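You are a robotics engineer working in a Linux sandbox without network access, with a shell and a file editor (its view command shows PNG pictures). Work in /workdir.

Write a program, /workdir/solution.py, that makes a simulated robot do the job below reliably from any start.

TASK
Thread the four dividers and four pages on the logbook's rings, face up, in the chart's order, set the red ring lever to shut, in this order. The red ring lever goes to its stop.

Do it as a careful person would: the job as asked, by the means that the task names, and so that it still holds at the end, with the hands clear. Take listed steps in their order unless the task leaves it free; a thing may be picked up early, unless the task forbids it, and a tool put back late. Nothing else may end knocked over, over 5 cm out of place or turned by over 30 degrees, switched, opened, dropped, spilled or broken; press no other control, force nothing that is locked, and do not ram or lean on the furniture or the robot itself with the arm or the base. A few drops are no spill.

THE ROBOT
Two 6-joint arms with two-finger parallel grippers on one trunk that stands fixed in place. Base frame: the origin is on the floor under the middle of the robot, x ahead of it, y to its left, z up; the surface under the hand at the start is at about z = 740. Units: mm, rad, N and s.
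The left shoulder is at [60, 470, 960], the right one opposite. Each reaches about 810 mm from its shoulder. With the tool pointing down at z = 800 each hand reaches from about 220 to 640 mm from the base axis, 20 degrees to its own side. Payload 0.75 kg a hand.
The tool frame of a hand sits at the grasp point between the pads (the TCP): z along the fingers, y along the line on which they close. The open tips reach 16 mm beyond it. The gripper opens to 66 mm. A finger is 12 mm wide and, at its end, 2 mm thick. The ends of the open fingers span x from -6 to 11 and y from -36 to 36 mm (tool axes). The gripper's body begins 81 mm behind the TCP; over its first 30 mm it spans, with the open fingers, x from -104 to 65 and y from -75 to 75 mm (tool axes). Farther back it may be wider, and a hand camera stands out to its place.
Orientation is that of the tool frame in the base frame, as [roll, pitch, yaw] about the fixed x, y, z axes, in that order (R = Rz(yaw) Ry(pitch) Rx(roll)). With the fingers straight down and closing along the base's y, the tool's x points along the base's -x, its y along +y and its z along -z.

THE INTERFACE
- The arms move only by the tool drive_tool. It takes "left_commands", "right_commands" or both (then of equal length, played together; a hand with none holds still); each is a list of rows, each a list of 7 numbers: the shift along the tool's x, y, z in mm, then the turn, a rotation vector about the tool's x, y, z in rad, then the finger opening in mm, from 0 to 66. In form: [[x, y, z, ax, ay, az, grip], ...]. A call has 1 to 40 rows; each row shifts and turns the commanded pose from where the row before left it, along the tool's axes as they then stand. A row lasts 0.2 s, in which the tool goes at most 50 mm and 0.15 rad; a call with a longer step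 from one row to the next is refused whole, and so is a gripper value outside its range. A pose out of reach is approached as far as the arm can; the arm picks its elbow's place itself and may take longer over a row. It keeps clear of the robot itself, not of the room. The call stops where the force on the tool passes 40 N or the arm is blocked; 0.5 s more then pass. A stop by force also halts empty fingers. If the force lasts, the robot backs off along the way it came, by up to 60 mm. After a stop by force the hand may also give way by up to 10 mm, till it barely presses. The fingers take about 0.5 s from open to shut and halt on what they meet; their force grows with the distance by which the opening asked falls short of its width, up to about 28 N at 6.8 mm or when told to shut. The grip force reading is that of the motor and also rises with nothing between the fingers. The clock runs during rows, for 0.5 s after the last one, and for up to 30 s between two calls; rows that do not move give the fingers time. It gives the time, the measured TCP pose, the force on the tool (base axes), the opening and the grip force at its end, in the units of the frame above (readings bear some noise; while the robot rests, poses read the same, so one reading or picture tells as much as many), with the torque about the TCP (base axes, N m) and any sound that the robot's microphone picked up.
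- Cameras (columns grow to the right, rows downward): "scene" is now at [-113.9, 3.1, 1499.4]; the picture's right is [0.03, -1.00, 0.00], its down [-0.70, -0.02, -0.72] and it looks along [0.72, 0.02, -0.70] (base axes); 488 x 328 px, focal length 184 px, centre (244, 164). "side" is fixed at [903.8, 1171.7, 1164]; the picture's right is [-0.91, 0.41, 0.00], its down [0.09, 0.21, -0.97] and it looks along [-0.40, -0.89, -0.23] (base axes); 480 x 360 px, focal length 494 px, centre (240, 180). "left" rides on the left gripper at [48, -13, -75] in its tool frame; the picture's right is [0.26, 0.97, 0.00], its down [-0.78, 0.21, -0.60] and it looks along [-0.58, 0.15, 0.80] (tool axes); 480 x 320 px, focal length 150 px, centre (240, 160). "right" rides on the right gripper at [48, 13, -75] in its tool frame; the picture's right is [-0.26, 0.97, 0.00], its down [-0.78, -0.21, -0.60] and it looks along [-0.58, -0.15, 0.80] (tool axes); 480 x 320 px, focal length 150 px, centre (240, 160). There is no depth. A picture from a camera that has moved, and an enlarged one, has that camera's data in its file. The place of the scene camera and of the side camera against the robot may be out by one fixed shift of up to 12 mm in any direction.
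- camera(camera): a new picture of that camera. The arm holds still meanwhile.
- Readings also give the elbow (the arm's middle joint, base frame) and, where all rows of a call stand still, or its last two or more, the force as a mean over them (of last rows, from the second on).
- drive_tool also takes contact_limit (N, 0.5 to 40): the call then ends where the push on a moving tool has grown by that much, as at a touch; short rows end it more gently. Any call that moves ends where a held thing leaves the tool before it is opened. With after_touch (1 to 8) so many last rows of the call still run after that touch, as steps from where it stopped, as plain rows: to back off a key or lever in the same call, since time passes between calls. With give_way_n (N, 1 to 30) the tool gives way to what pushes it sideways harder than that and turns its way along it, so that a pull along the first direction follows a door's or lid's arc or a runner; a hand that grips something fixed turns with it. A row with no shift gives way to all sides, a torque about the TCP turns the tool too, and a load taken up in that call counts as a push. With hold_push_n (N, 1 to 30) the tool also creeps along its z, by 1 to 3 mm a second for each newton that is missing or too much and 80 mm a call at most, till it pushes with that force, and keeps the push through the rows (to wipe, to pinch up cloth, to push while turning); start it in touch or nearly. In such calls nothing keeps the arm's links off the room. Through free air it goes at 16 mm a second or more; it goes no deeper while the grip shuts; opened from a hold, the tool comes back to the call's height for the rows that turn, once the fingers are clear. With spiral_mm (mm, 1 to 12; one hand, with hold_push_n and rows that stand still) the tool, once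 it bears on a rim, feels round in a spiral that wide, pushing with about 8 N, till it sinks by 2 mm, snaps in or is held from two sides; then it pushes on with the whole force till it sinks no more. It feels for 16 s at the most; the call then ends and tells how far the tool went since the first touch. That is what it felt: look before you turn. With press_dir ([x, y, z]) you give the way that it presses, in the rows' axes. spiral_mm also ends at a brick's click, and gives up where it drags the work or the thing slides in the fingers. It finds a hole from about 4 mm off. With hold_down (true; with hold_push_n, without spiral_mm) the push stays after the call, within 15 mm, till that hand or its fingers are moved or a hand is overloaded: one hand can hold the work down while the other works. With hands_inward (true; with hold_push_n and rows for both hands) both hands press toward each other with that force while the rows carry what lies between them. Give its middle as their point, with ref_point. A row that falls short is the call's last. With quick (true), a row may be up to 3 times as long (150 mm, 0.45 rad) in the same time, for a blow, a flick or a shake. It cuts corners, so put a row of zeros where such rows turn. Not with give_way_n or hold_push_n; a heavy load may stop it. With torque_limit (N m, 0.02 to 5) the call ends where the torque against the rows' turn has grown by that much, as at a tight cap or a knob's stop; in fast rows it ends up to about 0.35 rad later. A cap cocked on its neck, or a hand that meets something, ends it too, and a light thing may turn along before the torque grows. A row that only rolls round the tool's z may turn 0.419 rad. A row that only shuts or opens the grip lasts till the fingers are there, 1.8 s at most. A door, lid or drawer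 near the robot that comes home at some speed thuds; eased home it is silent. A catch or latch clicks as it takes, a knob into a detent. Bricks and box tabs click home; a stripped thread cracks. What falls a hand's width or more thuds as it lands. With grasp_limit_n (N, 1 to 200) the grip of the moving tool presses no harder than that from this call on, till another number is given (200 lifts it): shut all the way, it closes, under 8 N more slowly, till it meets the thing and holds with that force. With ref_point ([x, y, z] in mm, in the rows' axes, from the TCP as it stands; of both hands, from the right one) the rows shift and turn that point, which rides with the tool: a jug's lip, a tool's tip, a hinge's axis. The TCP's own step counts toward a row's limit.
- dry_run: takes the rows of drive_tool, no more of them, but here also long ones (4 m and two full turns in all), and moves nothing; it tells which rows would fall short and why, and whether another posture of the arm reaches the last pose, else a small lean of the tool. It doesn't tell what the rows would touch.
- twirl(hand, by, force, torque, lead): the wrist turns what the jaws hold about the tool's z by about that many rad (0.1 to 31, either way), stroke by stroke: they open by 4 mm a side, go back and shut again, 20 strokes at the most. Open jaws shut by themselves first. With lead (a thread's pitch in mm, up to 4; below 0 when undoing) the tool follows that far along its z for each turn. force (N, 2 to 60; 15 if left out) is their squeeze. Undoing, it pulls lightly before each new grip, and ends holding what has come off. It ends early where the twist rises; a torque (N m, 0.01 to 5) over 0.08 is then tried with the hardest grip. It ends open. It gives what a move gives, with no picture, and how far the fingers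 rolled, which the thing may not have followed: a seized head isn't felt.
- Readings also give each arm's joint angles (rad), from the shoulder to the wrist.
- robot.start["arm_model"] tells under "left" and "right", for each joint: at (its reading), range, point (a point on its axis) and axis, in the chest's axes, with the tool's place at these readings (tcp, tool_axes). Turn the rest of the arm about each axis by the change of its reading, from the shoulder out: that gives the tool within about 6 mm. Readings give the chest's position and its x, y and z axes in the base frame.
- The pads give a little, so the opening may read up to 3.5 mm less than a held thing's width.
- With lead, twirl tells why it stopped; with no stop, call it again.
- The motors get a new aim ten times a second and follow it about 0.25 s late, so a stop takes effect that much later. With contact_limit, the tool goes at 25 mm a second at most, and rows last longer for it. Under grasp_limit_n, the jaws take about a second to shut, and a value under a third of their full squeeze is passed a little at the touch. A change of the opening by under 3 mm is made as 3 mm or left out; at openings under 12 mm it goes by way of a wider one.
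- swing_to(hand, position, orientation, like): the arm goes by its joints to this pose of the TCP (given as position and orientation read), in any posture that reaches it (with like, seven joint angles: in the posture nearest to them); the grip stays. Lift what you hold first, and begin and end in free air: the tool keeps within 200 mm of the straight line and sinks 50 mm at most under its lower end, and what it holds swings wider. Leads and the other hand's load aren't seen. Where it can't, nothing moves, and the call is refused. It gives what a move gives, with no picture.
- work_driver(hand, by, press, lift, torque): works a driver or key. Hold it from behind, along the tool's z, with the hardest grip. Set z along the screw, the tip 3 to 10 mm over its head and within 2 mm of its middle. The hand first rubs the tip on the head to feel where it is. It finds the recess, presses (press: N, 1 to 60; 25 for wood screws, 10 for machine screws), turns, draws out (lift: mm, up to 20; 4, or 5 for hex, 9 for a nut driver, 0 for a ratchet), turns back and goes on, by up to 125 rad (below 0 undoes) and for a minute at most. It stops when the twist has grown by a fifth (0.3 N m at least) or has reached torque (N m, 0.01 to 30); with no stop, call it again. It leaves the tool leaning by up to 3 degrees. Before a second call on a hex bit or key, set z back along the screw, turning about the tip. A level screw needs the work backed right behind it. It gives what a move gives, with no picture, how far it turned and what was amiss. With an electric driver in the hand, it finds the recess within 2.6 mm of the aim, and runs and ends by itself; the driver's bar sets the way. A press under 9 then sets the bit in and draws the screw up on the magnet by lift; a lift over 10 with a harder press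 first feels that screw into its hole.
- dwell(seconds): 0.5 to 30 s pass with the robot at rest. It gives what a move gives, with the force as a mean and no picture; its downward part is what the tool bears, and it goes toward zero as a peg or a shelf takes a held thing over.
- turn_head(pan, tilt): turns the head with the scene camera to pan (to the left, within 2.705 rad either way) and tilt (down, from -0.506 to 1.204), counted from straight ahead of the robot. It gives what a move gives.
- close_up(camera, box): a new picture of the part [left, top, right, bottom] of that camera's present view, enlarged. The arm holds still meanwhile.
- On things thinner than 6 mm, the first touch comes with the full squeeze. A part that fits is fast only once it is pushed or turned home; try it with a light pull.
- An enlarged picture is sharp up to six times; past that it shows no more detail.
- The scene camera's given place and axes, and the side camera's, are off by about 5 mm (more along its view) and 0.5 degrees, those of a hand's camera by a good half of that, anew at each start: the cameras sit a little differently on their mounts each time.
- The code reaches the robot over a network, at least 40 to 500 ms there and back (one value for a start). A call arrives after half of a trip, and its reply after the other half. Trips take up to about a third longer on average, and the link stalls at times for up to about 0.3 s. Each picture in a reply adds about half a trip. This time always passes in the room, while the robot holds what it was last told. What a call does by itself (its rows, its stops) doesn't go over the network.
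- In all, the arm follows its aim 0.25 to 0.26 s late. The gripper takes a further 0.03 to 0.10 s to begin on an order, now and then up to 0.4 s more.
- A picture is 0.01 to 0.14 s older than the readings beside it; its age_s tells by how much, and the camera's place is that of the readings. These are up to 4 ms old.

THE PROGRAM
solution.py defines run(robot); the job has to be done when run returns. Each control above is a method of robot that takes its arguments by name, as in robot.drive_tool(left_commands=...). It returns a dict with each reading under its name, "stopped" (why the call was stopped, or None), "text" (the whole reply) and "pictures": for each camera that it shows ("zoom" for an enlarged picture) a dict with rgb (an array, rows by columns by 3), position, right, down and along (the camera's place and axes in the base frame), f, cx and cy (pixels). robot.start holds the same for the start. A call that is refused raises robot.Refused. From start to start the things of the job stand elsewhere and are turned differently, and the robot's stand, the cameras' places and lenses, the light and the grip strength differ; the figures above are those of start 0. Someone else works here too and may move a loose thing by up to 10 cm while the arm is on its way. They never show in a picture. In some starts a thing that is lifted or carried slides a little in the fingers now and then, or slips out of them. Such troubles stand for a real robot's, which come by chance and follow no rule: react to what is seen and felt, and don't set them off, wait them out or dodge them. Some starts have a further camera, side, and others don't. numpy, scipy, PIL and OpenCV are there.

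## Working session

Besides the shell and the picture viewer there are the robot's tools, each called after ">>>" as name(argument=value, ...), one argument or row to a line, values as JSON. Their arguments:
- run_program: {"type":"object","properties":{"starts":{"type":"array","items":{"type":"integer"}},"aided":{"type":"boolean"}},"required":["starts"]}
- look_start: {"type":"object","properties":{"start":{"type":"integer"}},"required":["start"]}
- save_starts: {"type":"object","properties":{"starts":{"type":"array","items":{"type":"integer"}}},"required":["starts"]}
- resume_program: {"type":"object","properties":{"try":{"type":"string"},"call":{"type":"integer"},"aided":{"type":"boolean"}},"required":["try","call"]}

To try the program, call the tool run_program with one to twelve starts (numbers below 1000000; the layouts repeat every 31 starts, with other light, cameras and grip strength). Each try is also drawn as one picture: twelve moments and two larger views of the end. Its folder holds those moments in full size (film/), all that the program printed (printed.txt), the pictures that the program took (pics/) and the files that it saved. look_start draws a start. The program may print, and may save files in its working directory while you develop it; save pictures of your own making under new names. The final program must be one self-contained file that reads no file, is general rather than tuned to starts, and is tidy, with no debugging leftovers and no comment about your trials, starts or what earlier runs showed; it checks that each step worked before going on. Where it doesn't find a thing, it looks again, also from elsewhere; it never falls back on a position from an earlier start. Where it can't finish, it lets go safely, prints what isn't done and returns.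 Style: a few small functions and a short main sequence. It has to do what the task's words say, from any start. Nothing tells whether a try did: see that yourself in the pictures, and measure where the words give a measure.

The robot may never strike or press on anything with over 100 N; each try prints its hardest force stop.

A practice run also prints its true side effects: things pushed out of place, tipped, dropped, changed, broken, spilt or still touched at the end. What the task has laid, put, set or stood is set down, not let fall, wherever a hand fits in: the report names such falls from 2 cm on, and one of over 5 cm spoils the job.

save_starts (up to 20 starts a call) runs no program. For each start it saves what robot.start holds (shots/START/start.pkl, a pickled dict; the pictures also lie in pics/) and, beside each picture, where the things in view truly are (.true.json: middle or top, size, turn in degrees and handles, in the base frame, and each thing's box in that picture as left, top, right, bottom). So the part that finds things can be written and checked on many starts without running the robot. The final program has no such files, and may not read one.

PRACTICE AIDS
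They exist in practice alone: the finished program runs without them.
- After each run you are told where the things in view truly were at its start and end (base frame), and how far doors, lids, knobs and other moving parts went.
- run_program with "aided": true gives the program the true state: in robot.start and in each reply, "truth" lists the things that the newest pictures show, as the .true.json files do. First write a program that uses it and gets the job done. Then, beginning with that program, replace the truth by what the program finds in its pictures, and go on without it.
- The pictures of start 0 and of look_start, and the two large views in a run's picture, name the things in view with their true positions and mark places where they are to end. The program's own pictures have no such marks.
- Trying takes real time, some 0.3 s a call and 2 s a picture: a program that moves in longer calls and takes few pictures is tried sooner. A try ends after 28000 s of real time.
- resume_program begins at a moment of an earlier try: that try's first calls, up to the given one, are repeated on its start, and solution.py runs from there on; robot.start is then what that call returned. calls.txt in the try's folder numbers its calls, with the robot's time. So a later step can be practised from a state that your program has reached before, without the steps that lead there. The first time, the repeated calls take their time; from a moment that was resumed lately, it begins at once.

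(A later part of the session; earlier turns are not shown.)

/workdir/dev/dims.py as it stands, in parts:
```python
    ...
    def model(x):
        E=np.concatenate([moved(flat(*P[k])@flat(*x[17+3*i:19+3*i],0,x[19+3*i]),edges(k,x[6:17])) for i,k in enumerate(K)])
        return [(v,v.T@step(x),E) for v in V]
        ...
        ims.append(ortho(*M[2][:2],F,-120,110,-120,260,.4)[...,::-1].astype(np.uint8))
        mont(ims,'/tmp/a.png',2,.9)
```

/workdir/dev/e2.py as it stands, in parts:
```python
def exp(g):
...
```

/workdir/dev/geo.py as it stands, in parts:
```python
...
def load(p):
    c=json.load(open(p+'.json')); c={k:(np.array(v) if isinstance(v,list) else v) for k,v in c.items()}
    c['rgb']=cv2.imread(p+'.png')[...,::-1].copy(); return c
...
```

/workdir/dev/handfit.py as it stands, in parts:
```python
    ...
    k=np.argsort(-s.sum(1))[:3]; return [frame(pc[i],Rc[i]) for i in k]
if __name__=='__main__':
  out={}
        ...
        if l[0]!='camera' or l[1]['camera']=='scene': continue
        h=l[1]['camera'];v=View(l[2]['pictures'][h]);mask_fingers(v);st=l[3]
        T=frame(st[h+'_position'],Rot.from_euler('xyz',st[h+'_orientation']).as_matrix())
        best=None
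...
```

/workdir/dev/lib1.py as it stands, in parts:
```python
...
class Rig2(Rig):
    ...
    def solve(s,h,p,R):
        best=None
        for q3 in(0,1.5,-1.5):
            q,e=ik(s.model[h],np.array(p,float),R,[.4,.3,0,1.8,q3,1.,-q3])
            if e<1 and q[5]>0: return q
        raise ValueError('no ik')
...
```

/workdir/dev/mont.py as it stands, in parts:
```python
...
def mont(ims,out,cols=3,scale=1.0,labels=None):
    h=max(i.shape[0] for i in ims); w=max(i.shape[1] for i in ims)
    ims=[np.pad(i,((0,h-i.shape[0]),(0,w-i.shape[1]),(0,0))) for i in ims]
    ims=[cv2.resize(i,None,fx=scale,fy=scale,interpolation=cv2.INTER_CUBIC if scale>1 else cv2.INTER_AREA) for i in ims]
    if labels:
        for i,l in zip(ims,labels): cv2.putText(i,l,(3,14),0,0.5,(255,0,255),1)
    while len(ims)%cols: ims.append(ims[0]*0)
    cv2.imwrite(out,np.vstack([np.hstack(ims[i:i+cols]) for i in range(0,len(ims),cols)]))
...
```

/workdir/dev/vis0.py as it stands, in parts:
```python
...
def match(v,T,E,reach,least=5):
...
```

```bash
cd /workdir; mkdir -p src; cat > src/a_base.py <<'E'
"""File four dividers and four pages on the logbook's rings, then shut the rings.

Units are mm and rad, poses are 4 x 4 matrices. A sheet's frame has its origin between
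its two holes, x toward its heading and z out of its face; the binder's frame lies
likewise between its two posts. The world frame is the base frame as the scene camera
sees it; each arm is calibrated against that by its own camera.
"""
import cv2
import numpy as np
from numpy.linalg import inv, norm
from scipy.optimize import least_squares
from scipy.spatial.transform import Rotation

TABLE = 740.0
LEVEL = {"binder": TABLE + 2.6, "page": TABLE + 21.7, "divider": TABLE + 47.0}
COLOURS = ("red", "yellow", "green", "blue")
TINT = {"white": (0, .3, .7), "dark": (-.3, -.4, -.3), "red": (1, -1, 0),
        "yellow": (0, 1, -1), "green": (-1, 1, 0), "blue": (-1, 0, 1)}
TIP = np.array([3.0, 0.0, 16.0])  # where the fingertips meet, in the tool frame


class Trouble(Exception):
    """A step did not work."""


# ---------------------------------------------------------------- geometry

def turn(vector):
    return cv2.Rodrigues(np.array(vector, float))[0]


def turn_vector(matrix):
    return Rotation.from_matrix(matrix[:3, :3]).as_rotvec()


def frame(place=(0, 0, 0), axes=np.eye(3)):
    pose = np.eye(4)
    pose[:3, :3], pose[:3, 3] = axes, place
    return pose


def step(twist):
    return frame(twist[:3], turn(twist[3:6]))


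def twist_of(pose):
    return np.r_[pose[:3, 3], turn_vector(pose)]


def flat(x, y, yaw, z=0.0):
    return frame((x, y, z), turn([0, 0, yaw]))


def put(pose, points):
    return np.asarray(points, float) @ pose[:3, :3].T + pose[:3, 3]


def yaw_of(pose):
    return np.arctan2(pose[1, 0], pose[0, 0])


def tool_at(tip, heading, pitch, roll):
    """The tool pose with the fingertips at tip. Angles are in degrees; at a roll of 0
    the tool's y points up, at 180 down, and at 90 its x points up."""
    heading, pitch, roll = np.radians([heading, pitch, roll])
    level = np.array([[0, 0, 1], [1, 0, 0], [0, 1, 0]], float)
    axes = turn([0, 0, heading]) @ turn([0, pitch, 0]) @ level @ turn([0, 0, roll])
    return frame(tip, axes) @ frame(-TIP)


# ---------------------------------------------------------------- fitting outlines to pictures

class View:
    """A picture and its camera. Pixels that are not free are left out of every fit."""

    def __init__(self, picture):
        axes = np.column_stack([picture[key] for key in ("right", "down", "along")])
        self.pose = frame(picture["position"], Rotation.from_matrix(axes).as_matrix())
        self.f, self.centre = picture["f"], np.array([picture["cx"], picture["cy"]])
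        self.rgb = cv2.GaussianBlur(picture["rgb"].astype(np.float32), (0, 0), .7)
        self.size = np.array(self.rgb.shape[1::-1])
        self.free = np.ones(self.rgb.shape[:2], np.float32)

    def pixel(self, points, pose=None):
        pose = self.pose if pose is None else pose
        local = (np.asarray(points, float) - pose[:3, 3]) @ pose[:3, :3]
        return self.centre + self.f * local[..., :2] / np.maximum(local[..., 2:], .01)

    def ray(self, pixels):
        plane = (np.asarray(pixels, float) - self.centre) / self.f
        return np.insert(plane, 2, 1, axis=-1) @ self.pose[:3, :3].T

    def on_level(self, pixels, z):
        ray = self.ray(pixels)
        return self.pose[:3, 3] + ray * (z - self.pose[2, 3]) / ray[..., 2:]


def sample(image, pixels):
    """The image's values at a 2-d grid of pixel places; zero outside it."""
    at = (np.clip(pixels, -99, 9999) - .5).astype(np.float32)
    return cv2.remap(image, at[..., 0], at[..., 1], cv2.INTER_LINEAR)


def edge_line(corners, tint, gap=6.0):
    """Rows of (point, tangent, tint) along a line that has this tint on its left."""
    corners = np.array([(*corner, 0)[:3] for corner in corners], float)
    rows = []
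    for a, b in zip(corners, corners[1:]):
        count = max(1, int(norm(b - a) / gap))
        rows += [np.r_[a + (b - a) * (k + .5) / count, (b - a) / norm(b - a), TINT[tint]]
                 for k in range(count)]
    return np.array(rows)


def edge_box(x0, x1, y0, y1, tint, gap=6.0):
    return edge_line([(x0, y0), (x1, y0), (x1, y1), (x0, y1), (x0, y0)], tint, gap)


def placed(pose, edges):
    return np.c_[put(pose, edges[:, :3]), edges[:, 3:6] @ pose[:3, :3].T, edges[:, 6:]]


def match_edges(view, pose, edges, reach):
    """Seek each edge point's step within reach pixels: (found, pixel, normal, in view)."""
    at = view.pixel(edges[:, :3], pose)
    along = view.pixel(edges[:, :3] + .2 * edges[:, 3:6], pose) - at
    along /= norm(along, axis=1, keepdims=True) + 1e-9
    normal = along[:, ::-1] * [-1, 1]
    offsets = np.arange(-reach - 1, reach + 1.1, .5)
    grid = at[:, None] + offsets[:, None] * normal[:, None]
    colour = sum(sample(view.rgb, grid + k * along[:, None]) for k in (-1, 0, 1)) / 3
    tint = (colour * edges[:, None, 6:]).sum(2)
    free = sample(view.free, grid) > .99
    drop = tint[:, :-2] - tint[:, 2:]
    before, here, after = drop[:, :-2], drop[:, 1:-1], drop[:, 2:]
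    peak = (here >= before) & (here > after) & (here > 4) & free[:, :-4] & free[:, 4:]
    offsets = offsets[2:-2]
    best = np.arange(len(at)), (here * peak * np.exp(-.5 * (offsets / (reach + 1)) ** 2)).argmax(1)
    bend = np.minimum(before[best] - 2 * here[best] + after[best], -1e-6)
    offset = offsets[best[1]] + .25 * (before[best] - after[best]) / bend
    return peak[best], at + offset[:, None] * normal, normal, free[:, free.shape[1] // 2]


class Fit:
    """Fit numbers x so that model(x), a list of (view, camera pose, edges), lies on the pictures."""

    def __init__(self, model, guess, spread, reaches=(10, 7, 4, 2, 2)):
        guess, spread = np.array(guess, float), np.array(spread, float)
        self.x = guess.copy()
        for reach in reaches:
            matches = [match_edges(*part, reach) for part in model(self.x)]

            def misfit(x):
                return np.concatenate([
                    ((view.pixel(edges[ok, :3], pose) - pixel[ok]) * normal[ok]).sum(1)
                    for (view, pose, edges), (ok, pixel, normal, _) in zip(model(x), matches)])

            now = misfit(self.x)
            slopes = np.column_stack([(misfit(self.x + d / 1e3) - now) * 1e3 for d in np.diag(spread)])
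            change = np.zeros(len(guess))
            for scale in np.geomspace(1.5 * reach, max(.8, reach / 3), 6):
                weight = (1 + ((now + slopes @ change) / scale) ** 2) ** -2 / (.3 + reach / 4) ** 2
                firmness = slopes.T @ (slopes * weight[:, None]) + np.eye(len(guess))
                change = -np.linalg.solve(firmness, slopes.T @ (weight * now) + (self.x - guess) / spread)
            self.x = self.x + change * spread
        self.seen = np.concatenate([match[3] for match in matches])
        self.hit = np.concatenate([match[0] for match in matches])
        self.hit[self.hit] = abs(misfit(self.x)) < 1.2
        self.share = (self.hit & self.seen).sum() / max(self.seen.sum(), 1)
        self.covariance = inv(firmness) * np.outer(spread, spread)


def outline_of(kind, colour):
    if kind == "page":
        return np.r_[edge_box(-85.5, 85.5, -98, 10, "white"), edge_box(44, 79.5, -94, -11, colour)]
    if kind == "divider":
        return edge_box(-85.5, 85.5, -98, 20, colour)
    return np.concatenate([edge_box(-92, 92, *span, "white")
                           for span in ((-107.2, 42.8), (49, 92.5), (99, 247))])


BINDER = ("binder", "white")
SHEETS = [(kind, colour) for kind in ("divider", "page") for colour in COLOURS]
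OUTLINE = {thing: outline_of(*thing) for thing in SHEETS + [BINDER]}


E
cat > dev/fing.py <<'E'
import sys,pickle,glob
exec(open('src/a_base.py').read())
np.set_printoptions(precision=2,suppress=True,linewidth=170)
sys.path.insert(0,'dev'); from mont import mont
def show(v,T,E,k=2,gam=.7):
    im=cv2.resize((255*(v.rgb[...,::-1]/255.)**gam).astype(np.uint8),None,fx=k,fy=k,interpolation=cv2.INTER_CUBIC)
    im[cv2.resize(v.free,im.shape[1::-1])<.5,0]=120
    g,U,n,seen=match_edges(v,T,E,2)
    for u,a,w in zip(v.pixel(E[:,:3],T),g,U):
        if abs(u).max()<2000: cv2.circle(im,tuple(int(t) for t in np.round(u*k*16-8)),18,(0,255,0) if a and np.linalg.norm(u-w)<1.2 else (255,0,255),-1,cv2.LINE_AA,4)
    return im
def fingers(w,d):
    out=[]
    for s in(1,-1):
        y=w/2
        a=[(d[0],s*(y+d[1]),-19),(7.8,s*(y+d[2]),16)]; b=[(7.8,s*y,16),(-1.8,s*y,16),(d[3],s*(y+5),-34)]
        out+=[edge_line(a[::s],'dark',1.75),edge_line(b[::s],'dark',1.63)]
    return np.concatenate(out)
if __name__=='__main__':
    V=[]
    for s in range(31):
        st=pickle.load(open(f'shots/{s}/start.pkl','rb'))
        for h in('left','right'):
            v=View(st['pictures'][h]);T=frame(st[h+'_position'],Rotation.from_euler('xyz',st[h+'_orientation']).as_matrix());V.append((v,inv(T)@v.pose,st[h+'_width']))
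    print(np.mean([c for v,c,w in V[::2]],0).round(4).tolist(),np.std([c for v,c,w in V[::2]],0)[:,3])
    d=np.array([15.2,15,1.2,-11.5])
    for it in range(3):
        F=[Fit(lambda x:[(v,frame(x)@C,fingers(w,d))],np.zeros(3),[3]*3) for v,C,w in V]
        best=[]
        for k,dd in((1,1),(1,.3),(2,.4),(3,1),(3,.3)):
            sc=[]
            for e in(-dd,0,dd):
                d2=d.copy();d2[k]+=e
                sc.append(np.mean([Fit(lambda x:[(v,frame(x)@C,E)],f.x,[3]*3,(4,2)).share for (v,C,w),f in zip(V,F) for E in [fingers(w,d2)]]))
            d[k]+=dd*(np.argmax(sc)-1)
        print(d,max(sc))
    X=np.array([f.x for f in F]);print(X[::2].mean(0),X[1::2].mean(0),X.std(0),X[:4],X[7],np.array([f.share for f in F]))
    mont([show(v,frame(f.x)@C,fingers(w,d))[200:540,130:830] for (v,C,w),f in zip(V[:6],F)],'/tmp/a.png',2)
E
time python3 dev/fing.py
```

```text
[[0.256, -0.7755, -0.5771, 48.3964], [0.9667, 0.2056, 0.1525, -12.8118], [0.0004, -0.5969, 0.8023, -75.8712], [0.0, 0.0, 0.0, 1.0]] [0.91 0.85 0.24 0.  ]
[ 15.2  16.    1.2 -12.8] 0.6211067853170188
[ 15.2  17.3   1.6 -14.1] 0.6772803114571745
[ 15.2  16.6   1.6 -15.4] 0.7431868743047831
[ 0.62  0.01 -2.04] [ 0.31 -0.43 -3.4 ] [2.57 1.9  2.73] [[ 1.46 -0.95 -4.  ]
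 [ 1.9   0.48 -6.6 ]
 [-2.68  3.27 -1.62]
 [-0.74 -0.63 -5.83]] [-0.35 -2.59 -1.93] [0.69 0.65 0.65 0.65 0.69 0.68 0.66 0.67 0.63 0.69 0.73 0.65 0.7  0.61 0.65 0.69 0.7  0.7  0.69 0.62 0.71 0.64 0.61 0.6  0.67 0.67 0.67 0.69 0.66 0.66 0.65 0.62 0.72
 0.66 0.68 0.64 0.71 0.67 0.69 0.67 0.67 0.66 0.7  0.67 0.71 0.7  0.7  0.66 0.71 0.66 0.65 0.68 0.7  0.68 0.64 0.68 0.65 0.72 0.72 0.68 0.66 0.71]
real	0m18.997s
user	0m18.630s
sys	0m0.303s
```

View /tmp/a.png

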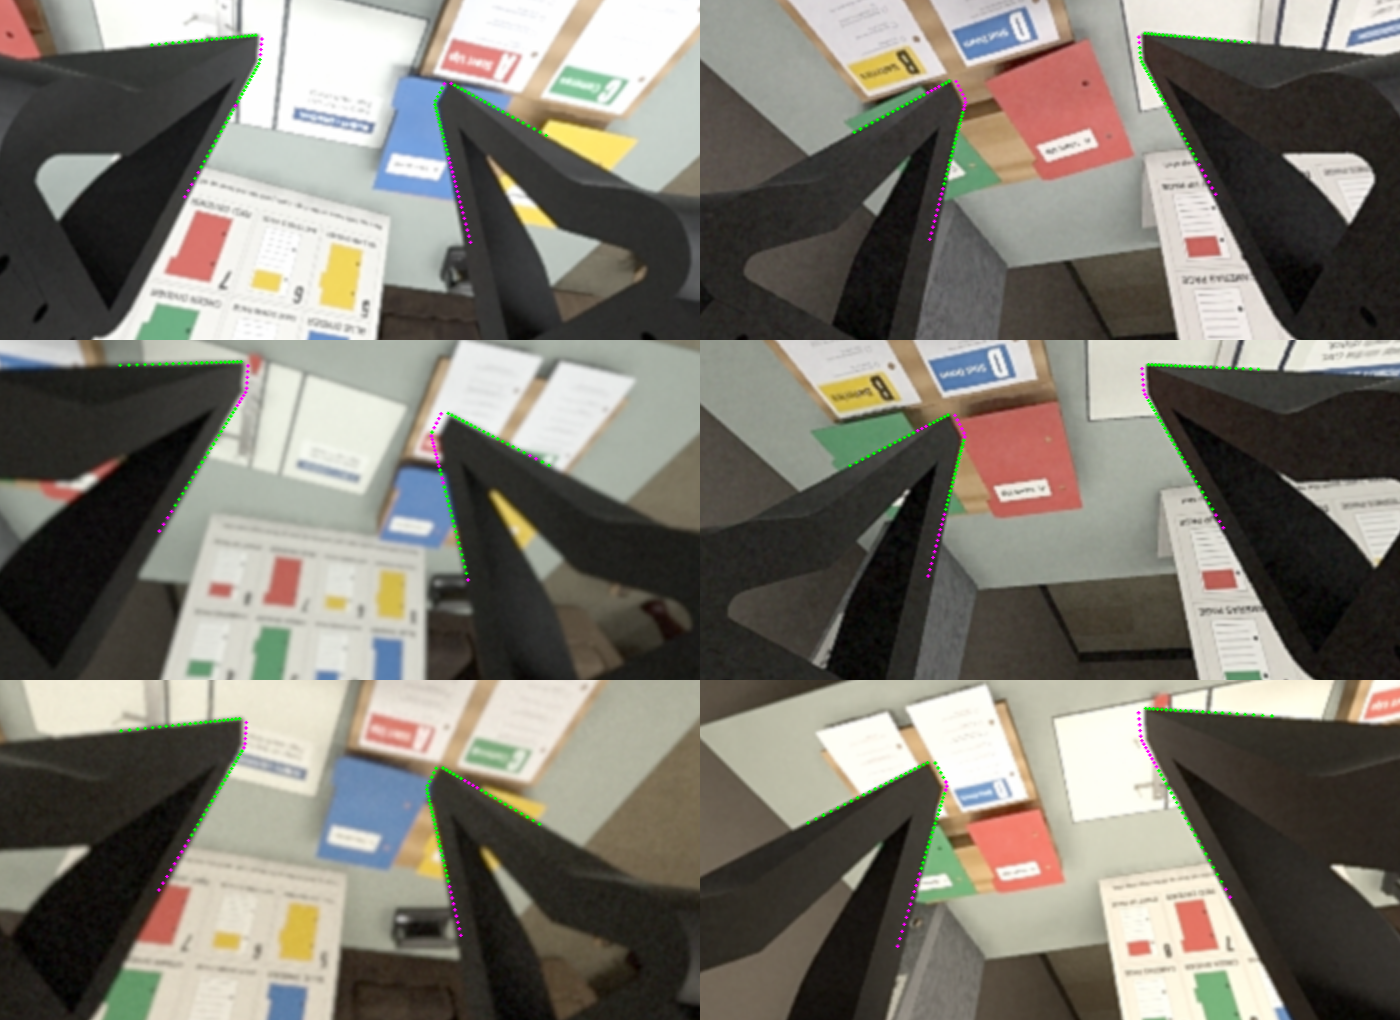

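```bash
cd /workdir; cat > /tmp/t.py <<'E'
import sys; sys.path.insert(0,'dev')
from fing import *
def fingers(w,d):
    out=[]
    for s in(1,-1):
        y=w/2
        a=[(d[0],s*(y+d[1]),-19),(7.8,s*(y+d[2]),16)]; b=[(7.8,s*(y+d[4]),16),(d[5],s*(y+d[4]),16),(d[3],s*(y+d[6]),-34)]
        def L(c,ns):
            c=np.array(c[::s]);return np.array([np.r_[p+(q-p)*(k+.5)/n,(q-p)/norm(q-p),TINT['dark']] for p,q,n in zip(c,c[1:],ns[::s]) for k in range(n)])
        out+=[L(a,[20]),L(b,[4,30])]
    return np.concatenate(out)
def mk(pic,st,h):
    v=View(pic);T=frame(st[h+'_position'],Rotation.from_euler('xyz',st[h+'_orientation']).as_matrix());return v,inv(T)@v.pose,st[h+'_width']
for run,I in(('005_start0',(42,44,46)),('005_start1',(40,42,44))):
    log=pickle.load(open(f'runs/{run}/log.pkl','rb'))
    V=[mk(log[i-1][2]['pictures']['right'],log[i-1][3],'right') for i in I];C=V[0][1]
    f=Fit(lambda x:[(v,frame(x[:3])@C,fingers(w,x[3:])) for v,_,w in V],[0,0,-2,15.2,16.6,1.6,-18,0,-1.8,5],[3]*3+[3,3,1,5,1,.5,1],(14,10,7,4,2,2))
    print(f.x,f.share,np.sqrt(np.diag(f.covariance))); d=f.x[3:]
V=[]
for s in range(31):
    st=pickle.load(open(f'shots/{s}/start.pkl','rb'))
    V+=[mk(st['pictures'][h],st,h) for h in('left','right')]
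F=[Fit(lambda x:[(v,frame(x)@C,fingers(w,d))],np.zeros(3),[3]*3,(14,10,7,4,2,2)) for v,C,w in V]
X=np.array([f.x+c[:3,3] for f,(v,c,w) in zip(F,V)]);print(X[::2].mean(0),X[1::2].mean(0),X[::2].std(0),X[:4],X[7],np.array([f.share for f in F]))
E
python3 /tmp/t.py
```

```text
[  0.7    0.18  -3.17  14.91  17.35   2.12 -20.06   0.03  -1.96   5.04] 0.9753086419753086 [0.3  0.06 0.54 0.44 0.76 0.64 0.57 0.12 0.33 0.17]
[ -2.05  -1.01  -1.58  14.8   17.86   2.09 -20.66  -0.09  -1.93   5.18] 0.9753086419753086 [0.28 0.06 0.52 0.42 0.82 0.69 0.57 0.12 0.31 0.17]
[ 47.07 -12.65 -72.36] [ 46.94  12.3  -72.56] [2.81 1.74 3.16] [[ 49.69 -14.1  -76.88]
 [ 49.03  13.86 -76.59]
 [ 44.36 -10.37 -70.96]
 [ 46.18  12.51 -75.4 ]] [ 47.37  10.3  -73.13] [0.97 0.96 0.97 0.98 0.94 1.   1.   1.   1.   1.   0.96 1.   1.   0.94 1.   0.99 0.99 0.99 0.99 0.99 0.96 0.96 0.9  0.96 0.98 0.97 0.95 0.98 1.   1.   0.97 0.95 0.98
 0.97 0.91 0.93 0.95 1.   0.94 0.97 1.   0.99 0.99 1.   1.   1.   0.95 0.99 0.98 0.98 0.99 0.97 0.96 1.   0.98 1.   0.93 1.   1.   1.   0.99 0.99]
```

```bash
cd /workdir && ls -la . src dev runs && cat src/a_base.py
```

```text
.:
total 40
drwxr-xr-x  8 agent agent 4096 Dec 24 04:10 .
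drwxr-xr-x 22 root  root  4096 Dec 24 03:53 ..
drwxr-xr-x  2 agent agent 4096 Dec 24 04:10 dev
drwxr-xr-x  2 agent agent 4096 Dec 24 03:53 pics
drwxr-xr-x  7 agent agent 4096 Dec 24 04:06 runs
drwxr-xr-x 33 agent agent 4096 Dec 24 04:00 shots
-rw-r--r--  1 agent agent 7880 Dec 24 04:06 solution.py
drwxr-xr-x  2 agent agent 4096 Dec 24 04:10 src
drwxr-xr-x  3 agent agent 4096 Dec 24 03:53 start0

dev:
total 60
drwxr-xr-x 2 agent agent 4096 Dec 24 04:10 .
drwxr-xr-x 8 agent agent 4096 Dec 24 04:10 ..
-rw-r--r-- 1 agent agent 2045 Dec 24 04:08 dims.py
-rw-r--r-- 1 agent agent 1214 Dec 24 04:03 e1.py
-rw-r--r-- 1 agent agent 1625 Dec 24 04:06 e2.py
-rw-r--r-- 1 agent agent 2065 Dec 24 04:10 fing.py
-rw-r--r-- 1 agent agent  814 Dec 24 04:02 geo.py
-rw-r--r-- 1 agent agent 2266 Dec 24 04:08 handfit.py
-rw-r--r-- 1 agent agent 4362 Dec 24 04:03 lib0.py
-rw-r--r-- 1 agent agent 1893 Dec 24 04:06 lib1.py
-rw-r--r-- 1 agent agent  737 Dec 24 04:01 mont.py
-rw-r--r-- 1 agent agent 1224 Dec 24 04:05 ov.py
-rw-r--r-- 1 agent agent 4126 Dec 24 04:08 vis0.py

runs:
total 28
drwxr-xr-x 7 agent agent 4096 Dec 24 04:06 .
drwxr-xr-x 8 agent agent 4096 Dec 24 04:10 ..
drwxr-xr-x 4 agent agent 4096 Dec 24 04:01 003_start0
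drwxr-xr-x 4 agent agent 4096 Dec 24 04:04 004_start1
drwxr-xr-x 4 agent agent 4096 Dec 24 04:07 005_start0
drwxr-xr-x 4 agent agent 4096 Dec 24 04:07 005_start1
drwxr-xr-x 4 agent agent 4096 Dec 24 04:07 005_start3

src:
total 16
drwxr-xr-x 2 agent agent 4096 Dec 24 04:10 .
drwxr-xr-x 8 agent agent 4096 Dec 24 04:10 ..
-rw-r--r-- 1 agent agent 7676 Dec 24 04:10 a_base.py
"""File four dividers and four pages on the logbook's rings, then shut the rings.

Units are mm and rad, poses are 4 x 4 matrices. A sheet's frame has its origin between
its two holes, x toward its heading and z out of its face; the binder's frame lies
likewise between its two posts. The world frame is the base frame as the scene camera
sees it; each arm is calibrated against that by its own camera.
"""
import cv2
import numpy as np
from numpy.linalg import inv, norm
from scipy.optimize import least_squares
from scipy.spatial.transform import Rotation

TABLE = 740.0
LEVEL = {"binder": TABLE + 2.6, "page": TABLE + 21.7, "divider": TABLE + 47.0}
COLOURS = ("red", "yellow", "green", "blue")
TINT = {"white": (0, .3, .7), "dark": (-.3, -.4, -.3), "red": (1, -1, 0),
        "yellow": (0, 1, -1), "green": (-1, 1, 0), "blue": (-1, 0, 1)}
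TIP = np.array([3.0, 0.0, 16.0])  # where the fingertips meet, in the tool frame


class Trouble(Exception):
    """A step did not work."""


# ---------------------------------------------------------------- geometry

def turn(vector):
    return cv2.Rodrigues(np.array(vector, float))[0]


def turn_vector(matrix):
    return Rotation.from_matrix(matrix[:3, :3]).as_rotvec()


def frame(place=(0, 0, 0), axes=np.eye(3)):
    pose = np.eye(4)
    pose[:3, :3], pose[:3, 3] = axes, place
    return pose


def step(twist):
    return frame(twist[:3], turn(twist[3:6]))


def twist_of(pose):
    return np.r_[pose[:3, 3], turn_vector(pose)]


def flat(x, y, yaw, z=0.0):
    return frame((x, y, z), turn([0, 0, yaw]))


def put(pose, points):
    return np.asarray(points, float) @ pose[:3, :3].T + pose[:3, 3]


def yaw_of(pose):
    return np.arctan2(pose[1, 0], pose[0, 0])


def tool_at(tip, heading, pitch, roll):
    """The tool pose with the fingertips at tip. Angles are in degrees; at a roll of 0
    the tool's y points up, at 180 down, and at 90 its x points up."""
    heading, pitch, roll = np.radians([heading, pitch, roll])
    level = np.array([[0, 0, 1], [1, 0, 0], [0, 1, 0]], float)
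    axes = turn([0, 0, heading]) @ turn([0, pitch, 0]) @ level @ turn([0, 0, roll])
    return frame(tip, axes) @ frame(-TIP)


# ---------------------------------------------------------------- fitting outlines to pictures

class View:
    """A picture and its camera. Pixels that are not free are left out of every fit."""

    def __init__(self, picture):
        axes = np.column_stack([picture[key] for key in ("right", "down", "along")])
        self.pose = frame(picture["position"], Rotation.from_matrix(axes).as_matrix())
        self.f, self.centre = picture["f"], np.array([picture["cx"], picture["cy"]])
        self.rgb = cv2.GaussianBlur(picture["rgb"].astype(np.float32), (0, 0), .7)
        self.size = np.array(self.rgb.shape[1::-1])
        self.free = np.ones(self.rgb.shape[:2], np.float32)

    def pixel(self, points, pose=None):
        pose = self.pose if pose is None else pose
        local = (np.asarray(points, float) - pose[:3, 3]) @ pose[:3, :3]
        return self.centre + self.f * local[..., :2] / np.maximum(local[..., 2:], .01)

    def ray(self, pixels):
        plane = (np.asarray(pixels, float) - self.centre) / self.f
        return np.insert(plane, 2, 1, axis=-1) @ self.pose[:3, :3].T

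    def on_level(self, pixels, z):
        ray = self.ray(pixels)
        return self.pose[:3, 3] + ray * (z - self.pose[2, 3]) / ray[..., 2:]


def sample(image, pixels):
    """The image's values at a 2-d grid of pixel places; zero outside it."""
    at = (np.clip(pixels, -99, 9999) - .5).astype(np.float32)
    return cv2.remap(image, at[..., 0], at[..., 1], cv2.INTER_LINEAR)


def edge_line(corners, tint, gap=6.0):
    """Rows of (point, tangent, tint) along a line that has this tint on its left."""
    corners = np.array([(*corner, 0)[:3] for corner in corners], float)
    rows = []
    for a, b in zip(corners, corners[1:]):
        count = max(1, int(norm(b - a) / gap))
        rows += [np.r_[a + (b - a) * (k + .5) / count, (b - a) / norm(b - a), TINT[tint]]
                 for k in range(count)]
    return np.array(rows)


def edge_box(x0, x1, y0, y1, tint, gap=6.0):
    return edge_line([(x0, y0), (x1, y0), (x1, y1), (x0, y1), (x0, y0)], tint, gap)


def placed(pose, edges):
    return np.c_[put(pose, edges[:, :3]), edges[:, 3:6] @ pose[:3, :3].T, edges[:, 6:]]


def match_edges(view, pose, edges, reach):
    """Seek each edge point's step within reach pixels: (found, pixel, normal, in view)."""
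    at = view.pixel(edges[:, :3], pose)
    along = view.pixel(edges[:, :3] + .2 * edges[:, 3:6], pose) - at
    along /= norm(along, axis=1, keepdims=True) + 1e-9
    normal = along[:, ::-1] * [-1, 1]
    offsets = np.arange(-reach - 1, reach + 1.1, .5)
    grid = at[:, None] + offsets[:, None] * normal[:, None]
    colour = sum(sample(view.rgb, grid + k * along[:, None]) for k in (-1, 0, 1)) / 3
    tint = (colour * edges[:, None, 6:]).sum(2)
    free = sample(view.free, grid) > .99
    drop = tint[:, :-2] - tint[:, 2:]
    before, here, after = drop[:, :-2], drop[:, 1:-1], drop[:, 2:]
    peak = (here >= before) & (here > after) & (here > 4) & free[:, :-4] & free[:, 4:]
    offsets = offsets[2:-2]
    best = np.arange(len(at)), (here * peak * np.exp(-.5 * (offsets / (reach + 1)) ** 2)).argmax(1)
    bend = np.minimum(before[best] - 2 * here[best] + after[best], -1e-6)
    offset = offsets[best[1]] + .25 * (before[best] - after[best]) / bend
    return peak[best], at + offset[:, None] * normal, normal, free[:, free.shape[1] // 2]


class Fit:
    """Fit numbers x so that model(x), a list of (view, camera pose, edges), lies on the pictures."""

    def __init__(self, model, guess, spread, reaches=(10, 7, 4, 2, 2)):
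        guess, spread = np.array(guess, float), np.array(spread, float)
        self.x = guess.copy()
        for reach in reaches:
            matches = [match_edges(*part, reach) for part in model(self.x)]

            def misfit(x):
                return np.concatenate([
                    ((view.pixel(edges[ok, :3], pose) - pixel[ok]) * normal[ok]).sum(1)
                    for (view, pose, edges), (ok, pixel, normal, _) in zip(model(x), matches)])

            now = misfit(self.x)
            slopes = np.column_stack([(misfit(self.x + d / 1e3) - now) * 1e3 for d in np.diag(spread)])
            change = np.zeros(len(guess))
            for scale in np.geomspace(1.5 * reach, max(.8, reach / 3), 6):
                weight = (1 + ((now + slopes @ change) / scale) ** 2) ** -2 / (.3 + reach / 4) ** 2
                firmness = slopes.T @ (slopes * weight[:, None]) + np.eye(len(guess))
                change = -np.linalg.solve(firmness, slopes.T @ (weight * now) + (self.x - guess) / spread)
            self.x = self.x + change * spread
        self.seen = np.concatenate([match[3] for match in matches])
        self.hit = np.concatenate([match[0] for match in matches])
        self.hit[self.hit] = abs(misfit(self.x)) < 1.2
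        self.share = (self.hit & self.seen).sum() / max(self.seen.sum(), 1)
        self.covariance = inv(firmness) * np.outer(spread, spread)


def outline_of(kind, colour):
    if kind == "page":
        return np.r_[edge_box(-85.5, 85.5, -98, 10, "white"), edge_box(44, 79.5, -94, -11, colour)]
    if kind == "divider":
        return edge_box(-85.5, 85.5, -98, 20, colour)
    return np.concatenate([edge_box(-92, 92, *span, "white")
                           for span in ((-107.2, 42.8), (49, 92.5), (99, 247))])


BINDER = ("binder", "white")
SHEETS = [(kind, colour) for kind in ("divider", "page") for colour in COLOURS]
OUTLINE = {thing: outline_of(*thing) for thing in SHEETS + [BINDER]}
```

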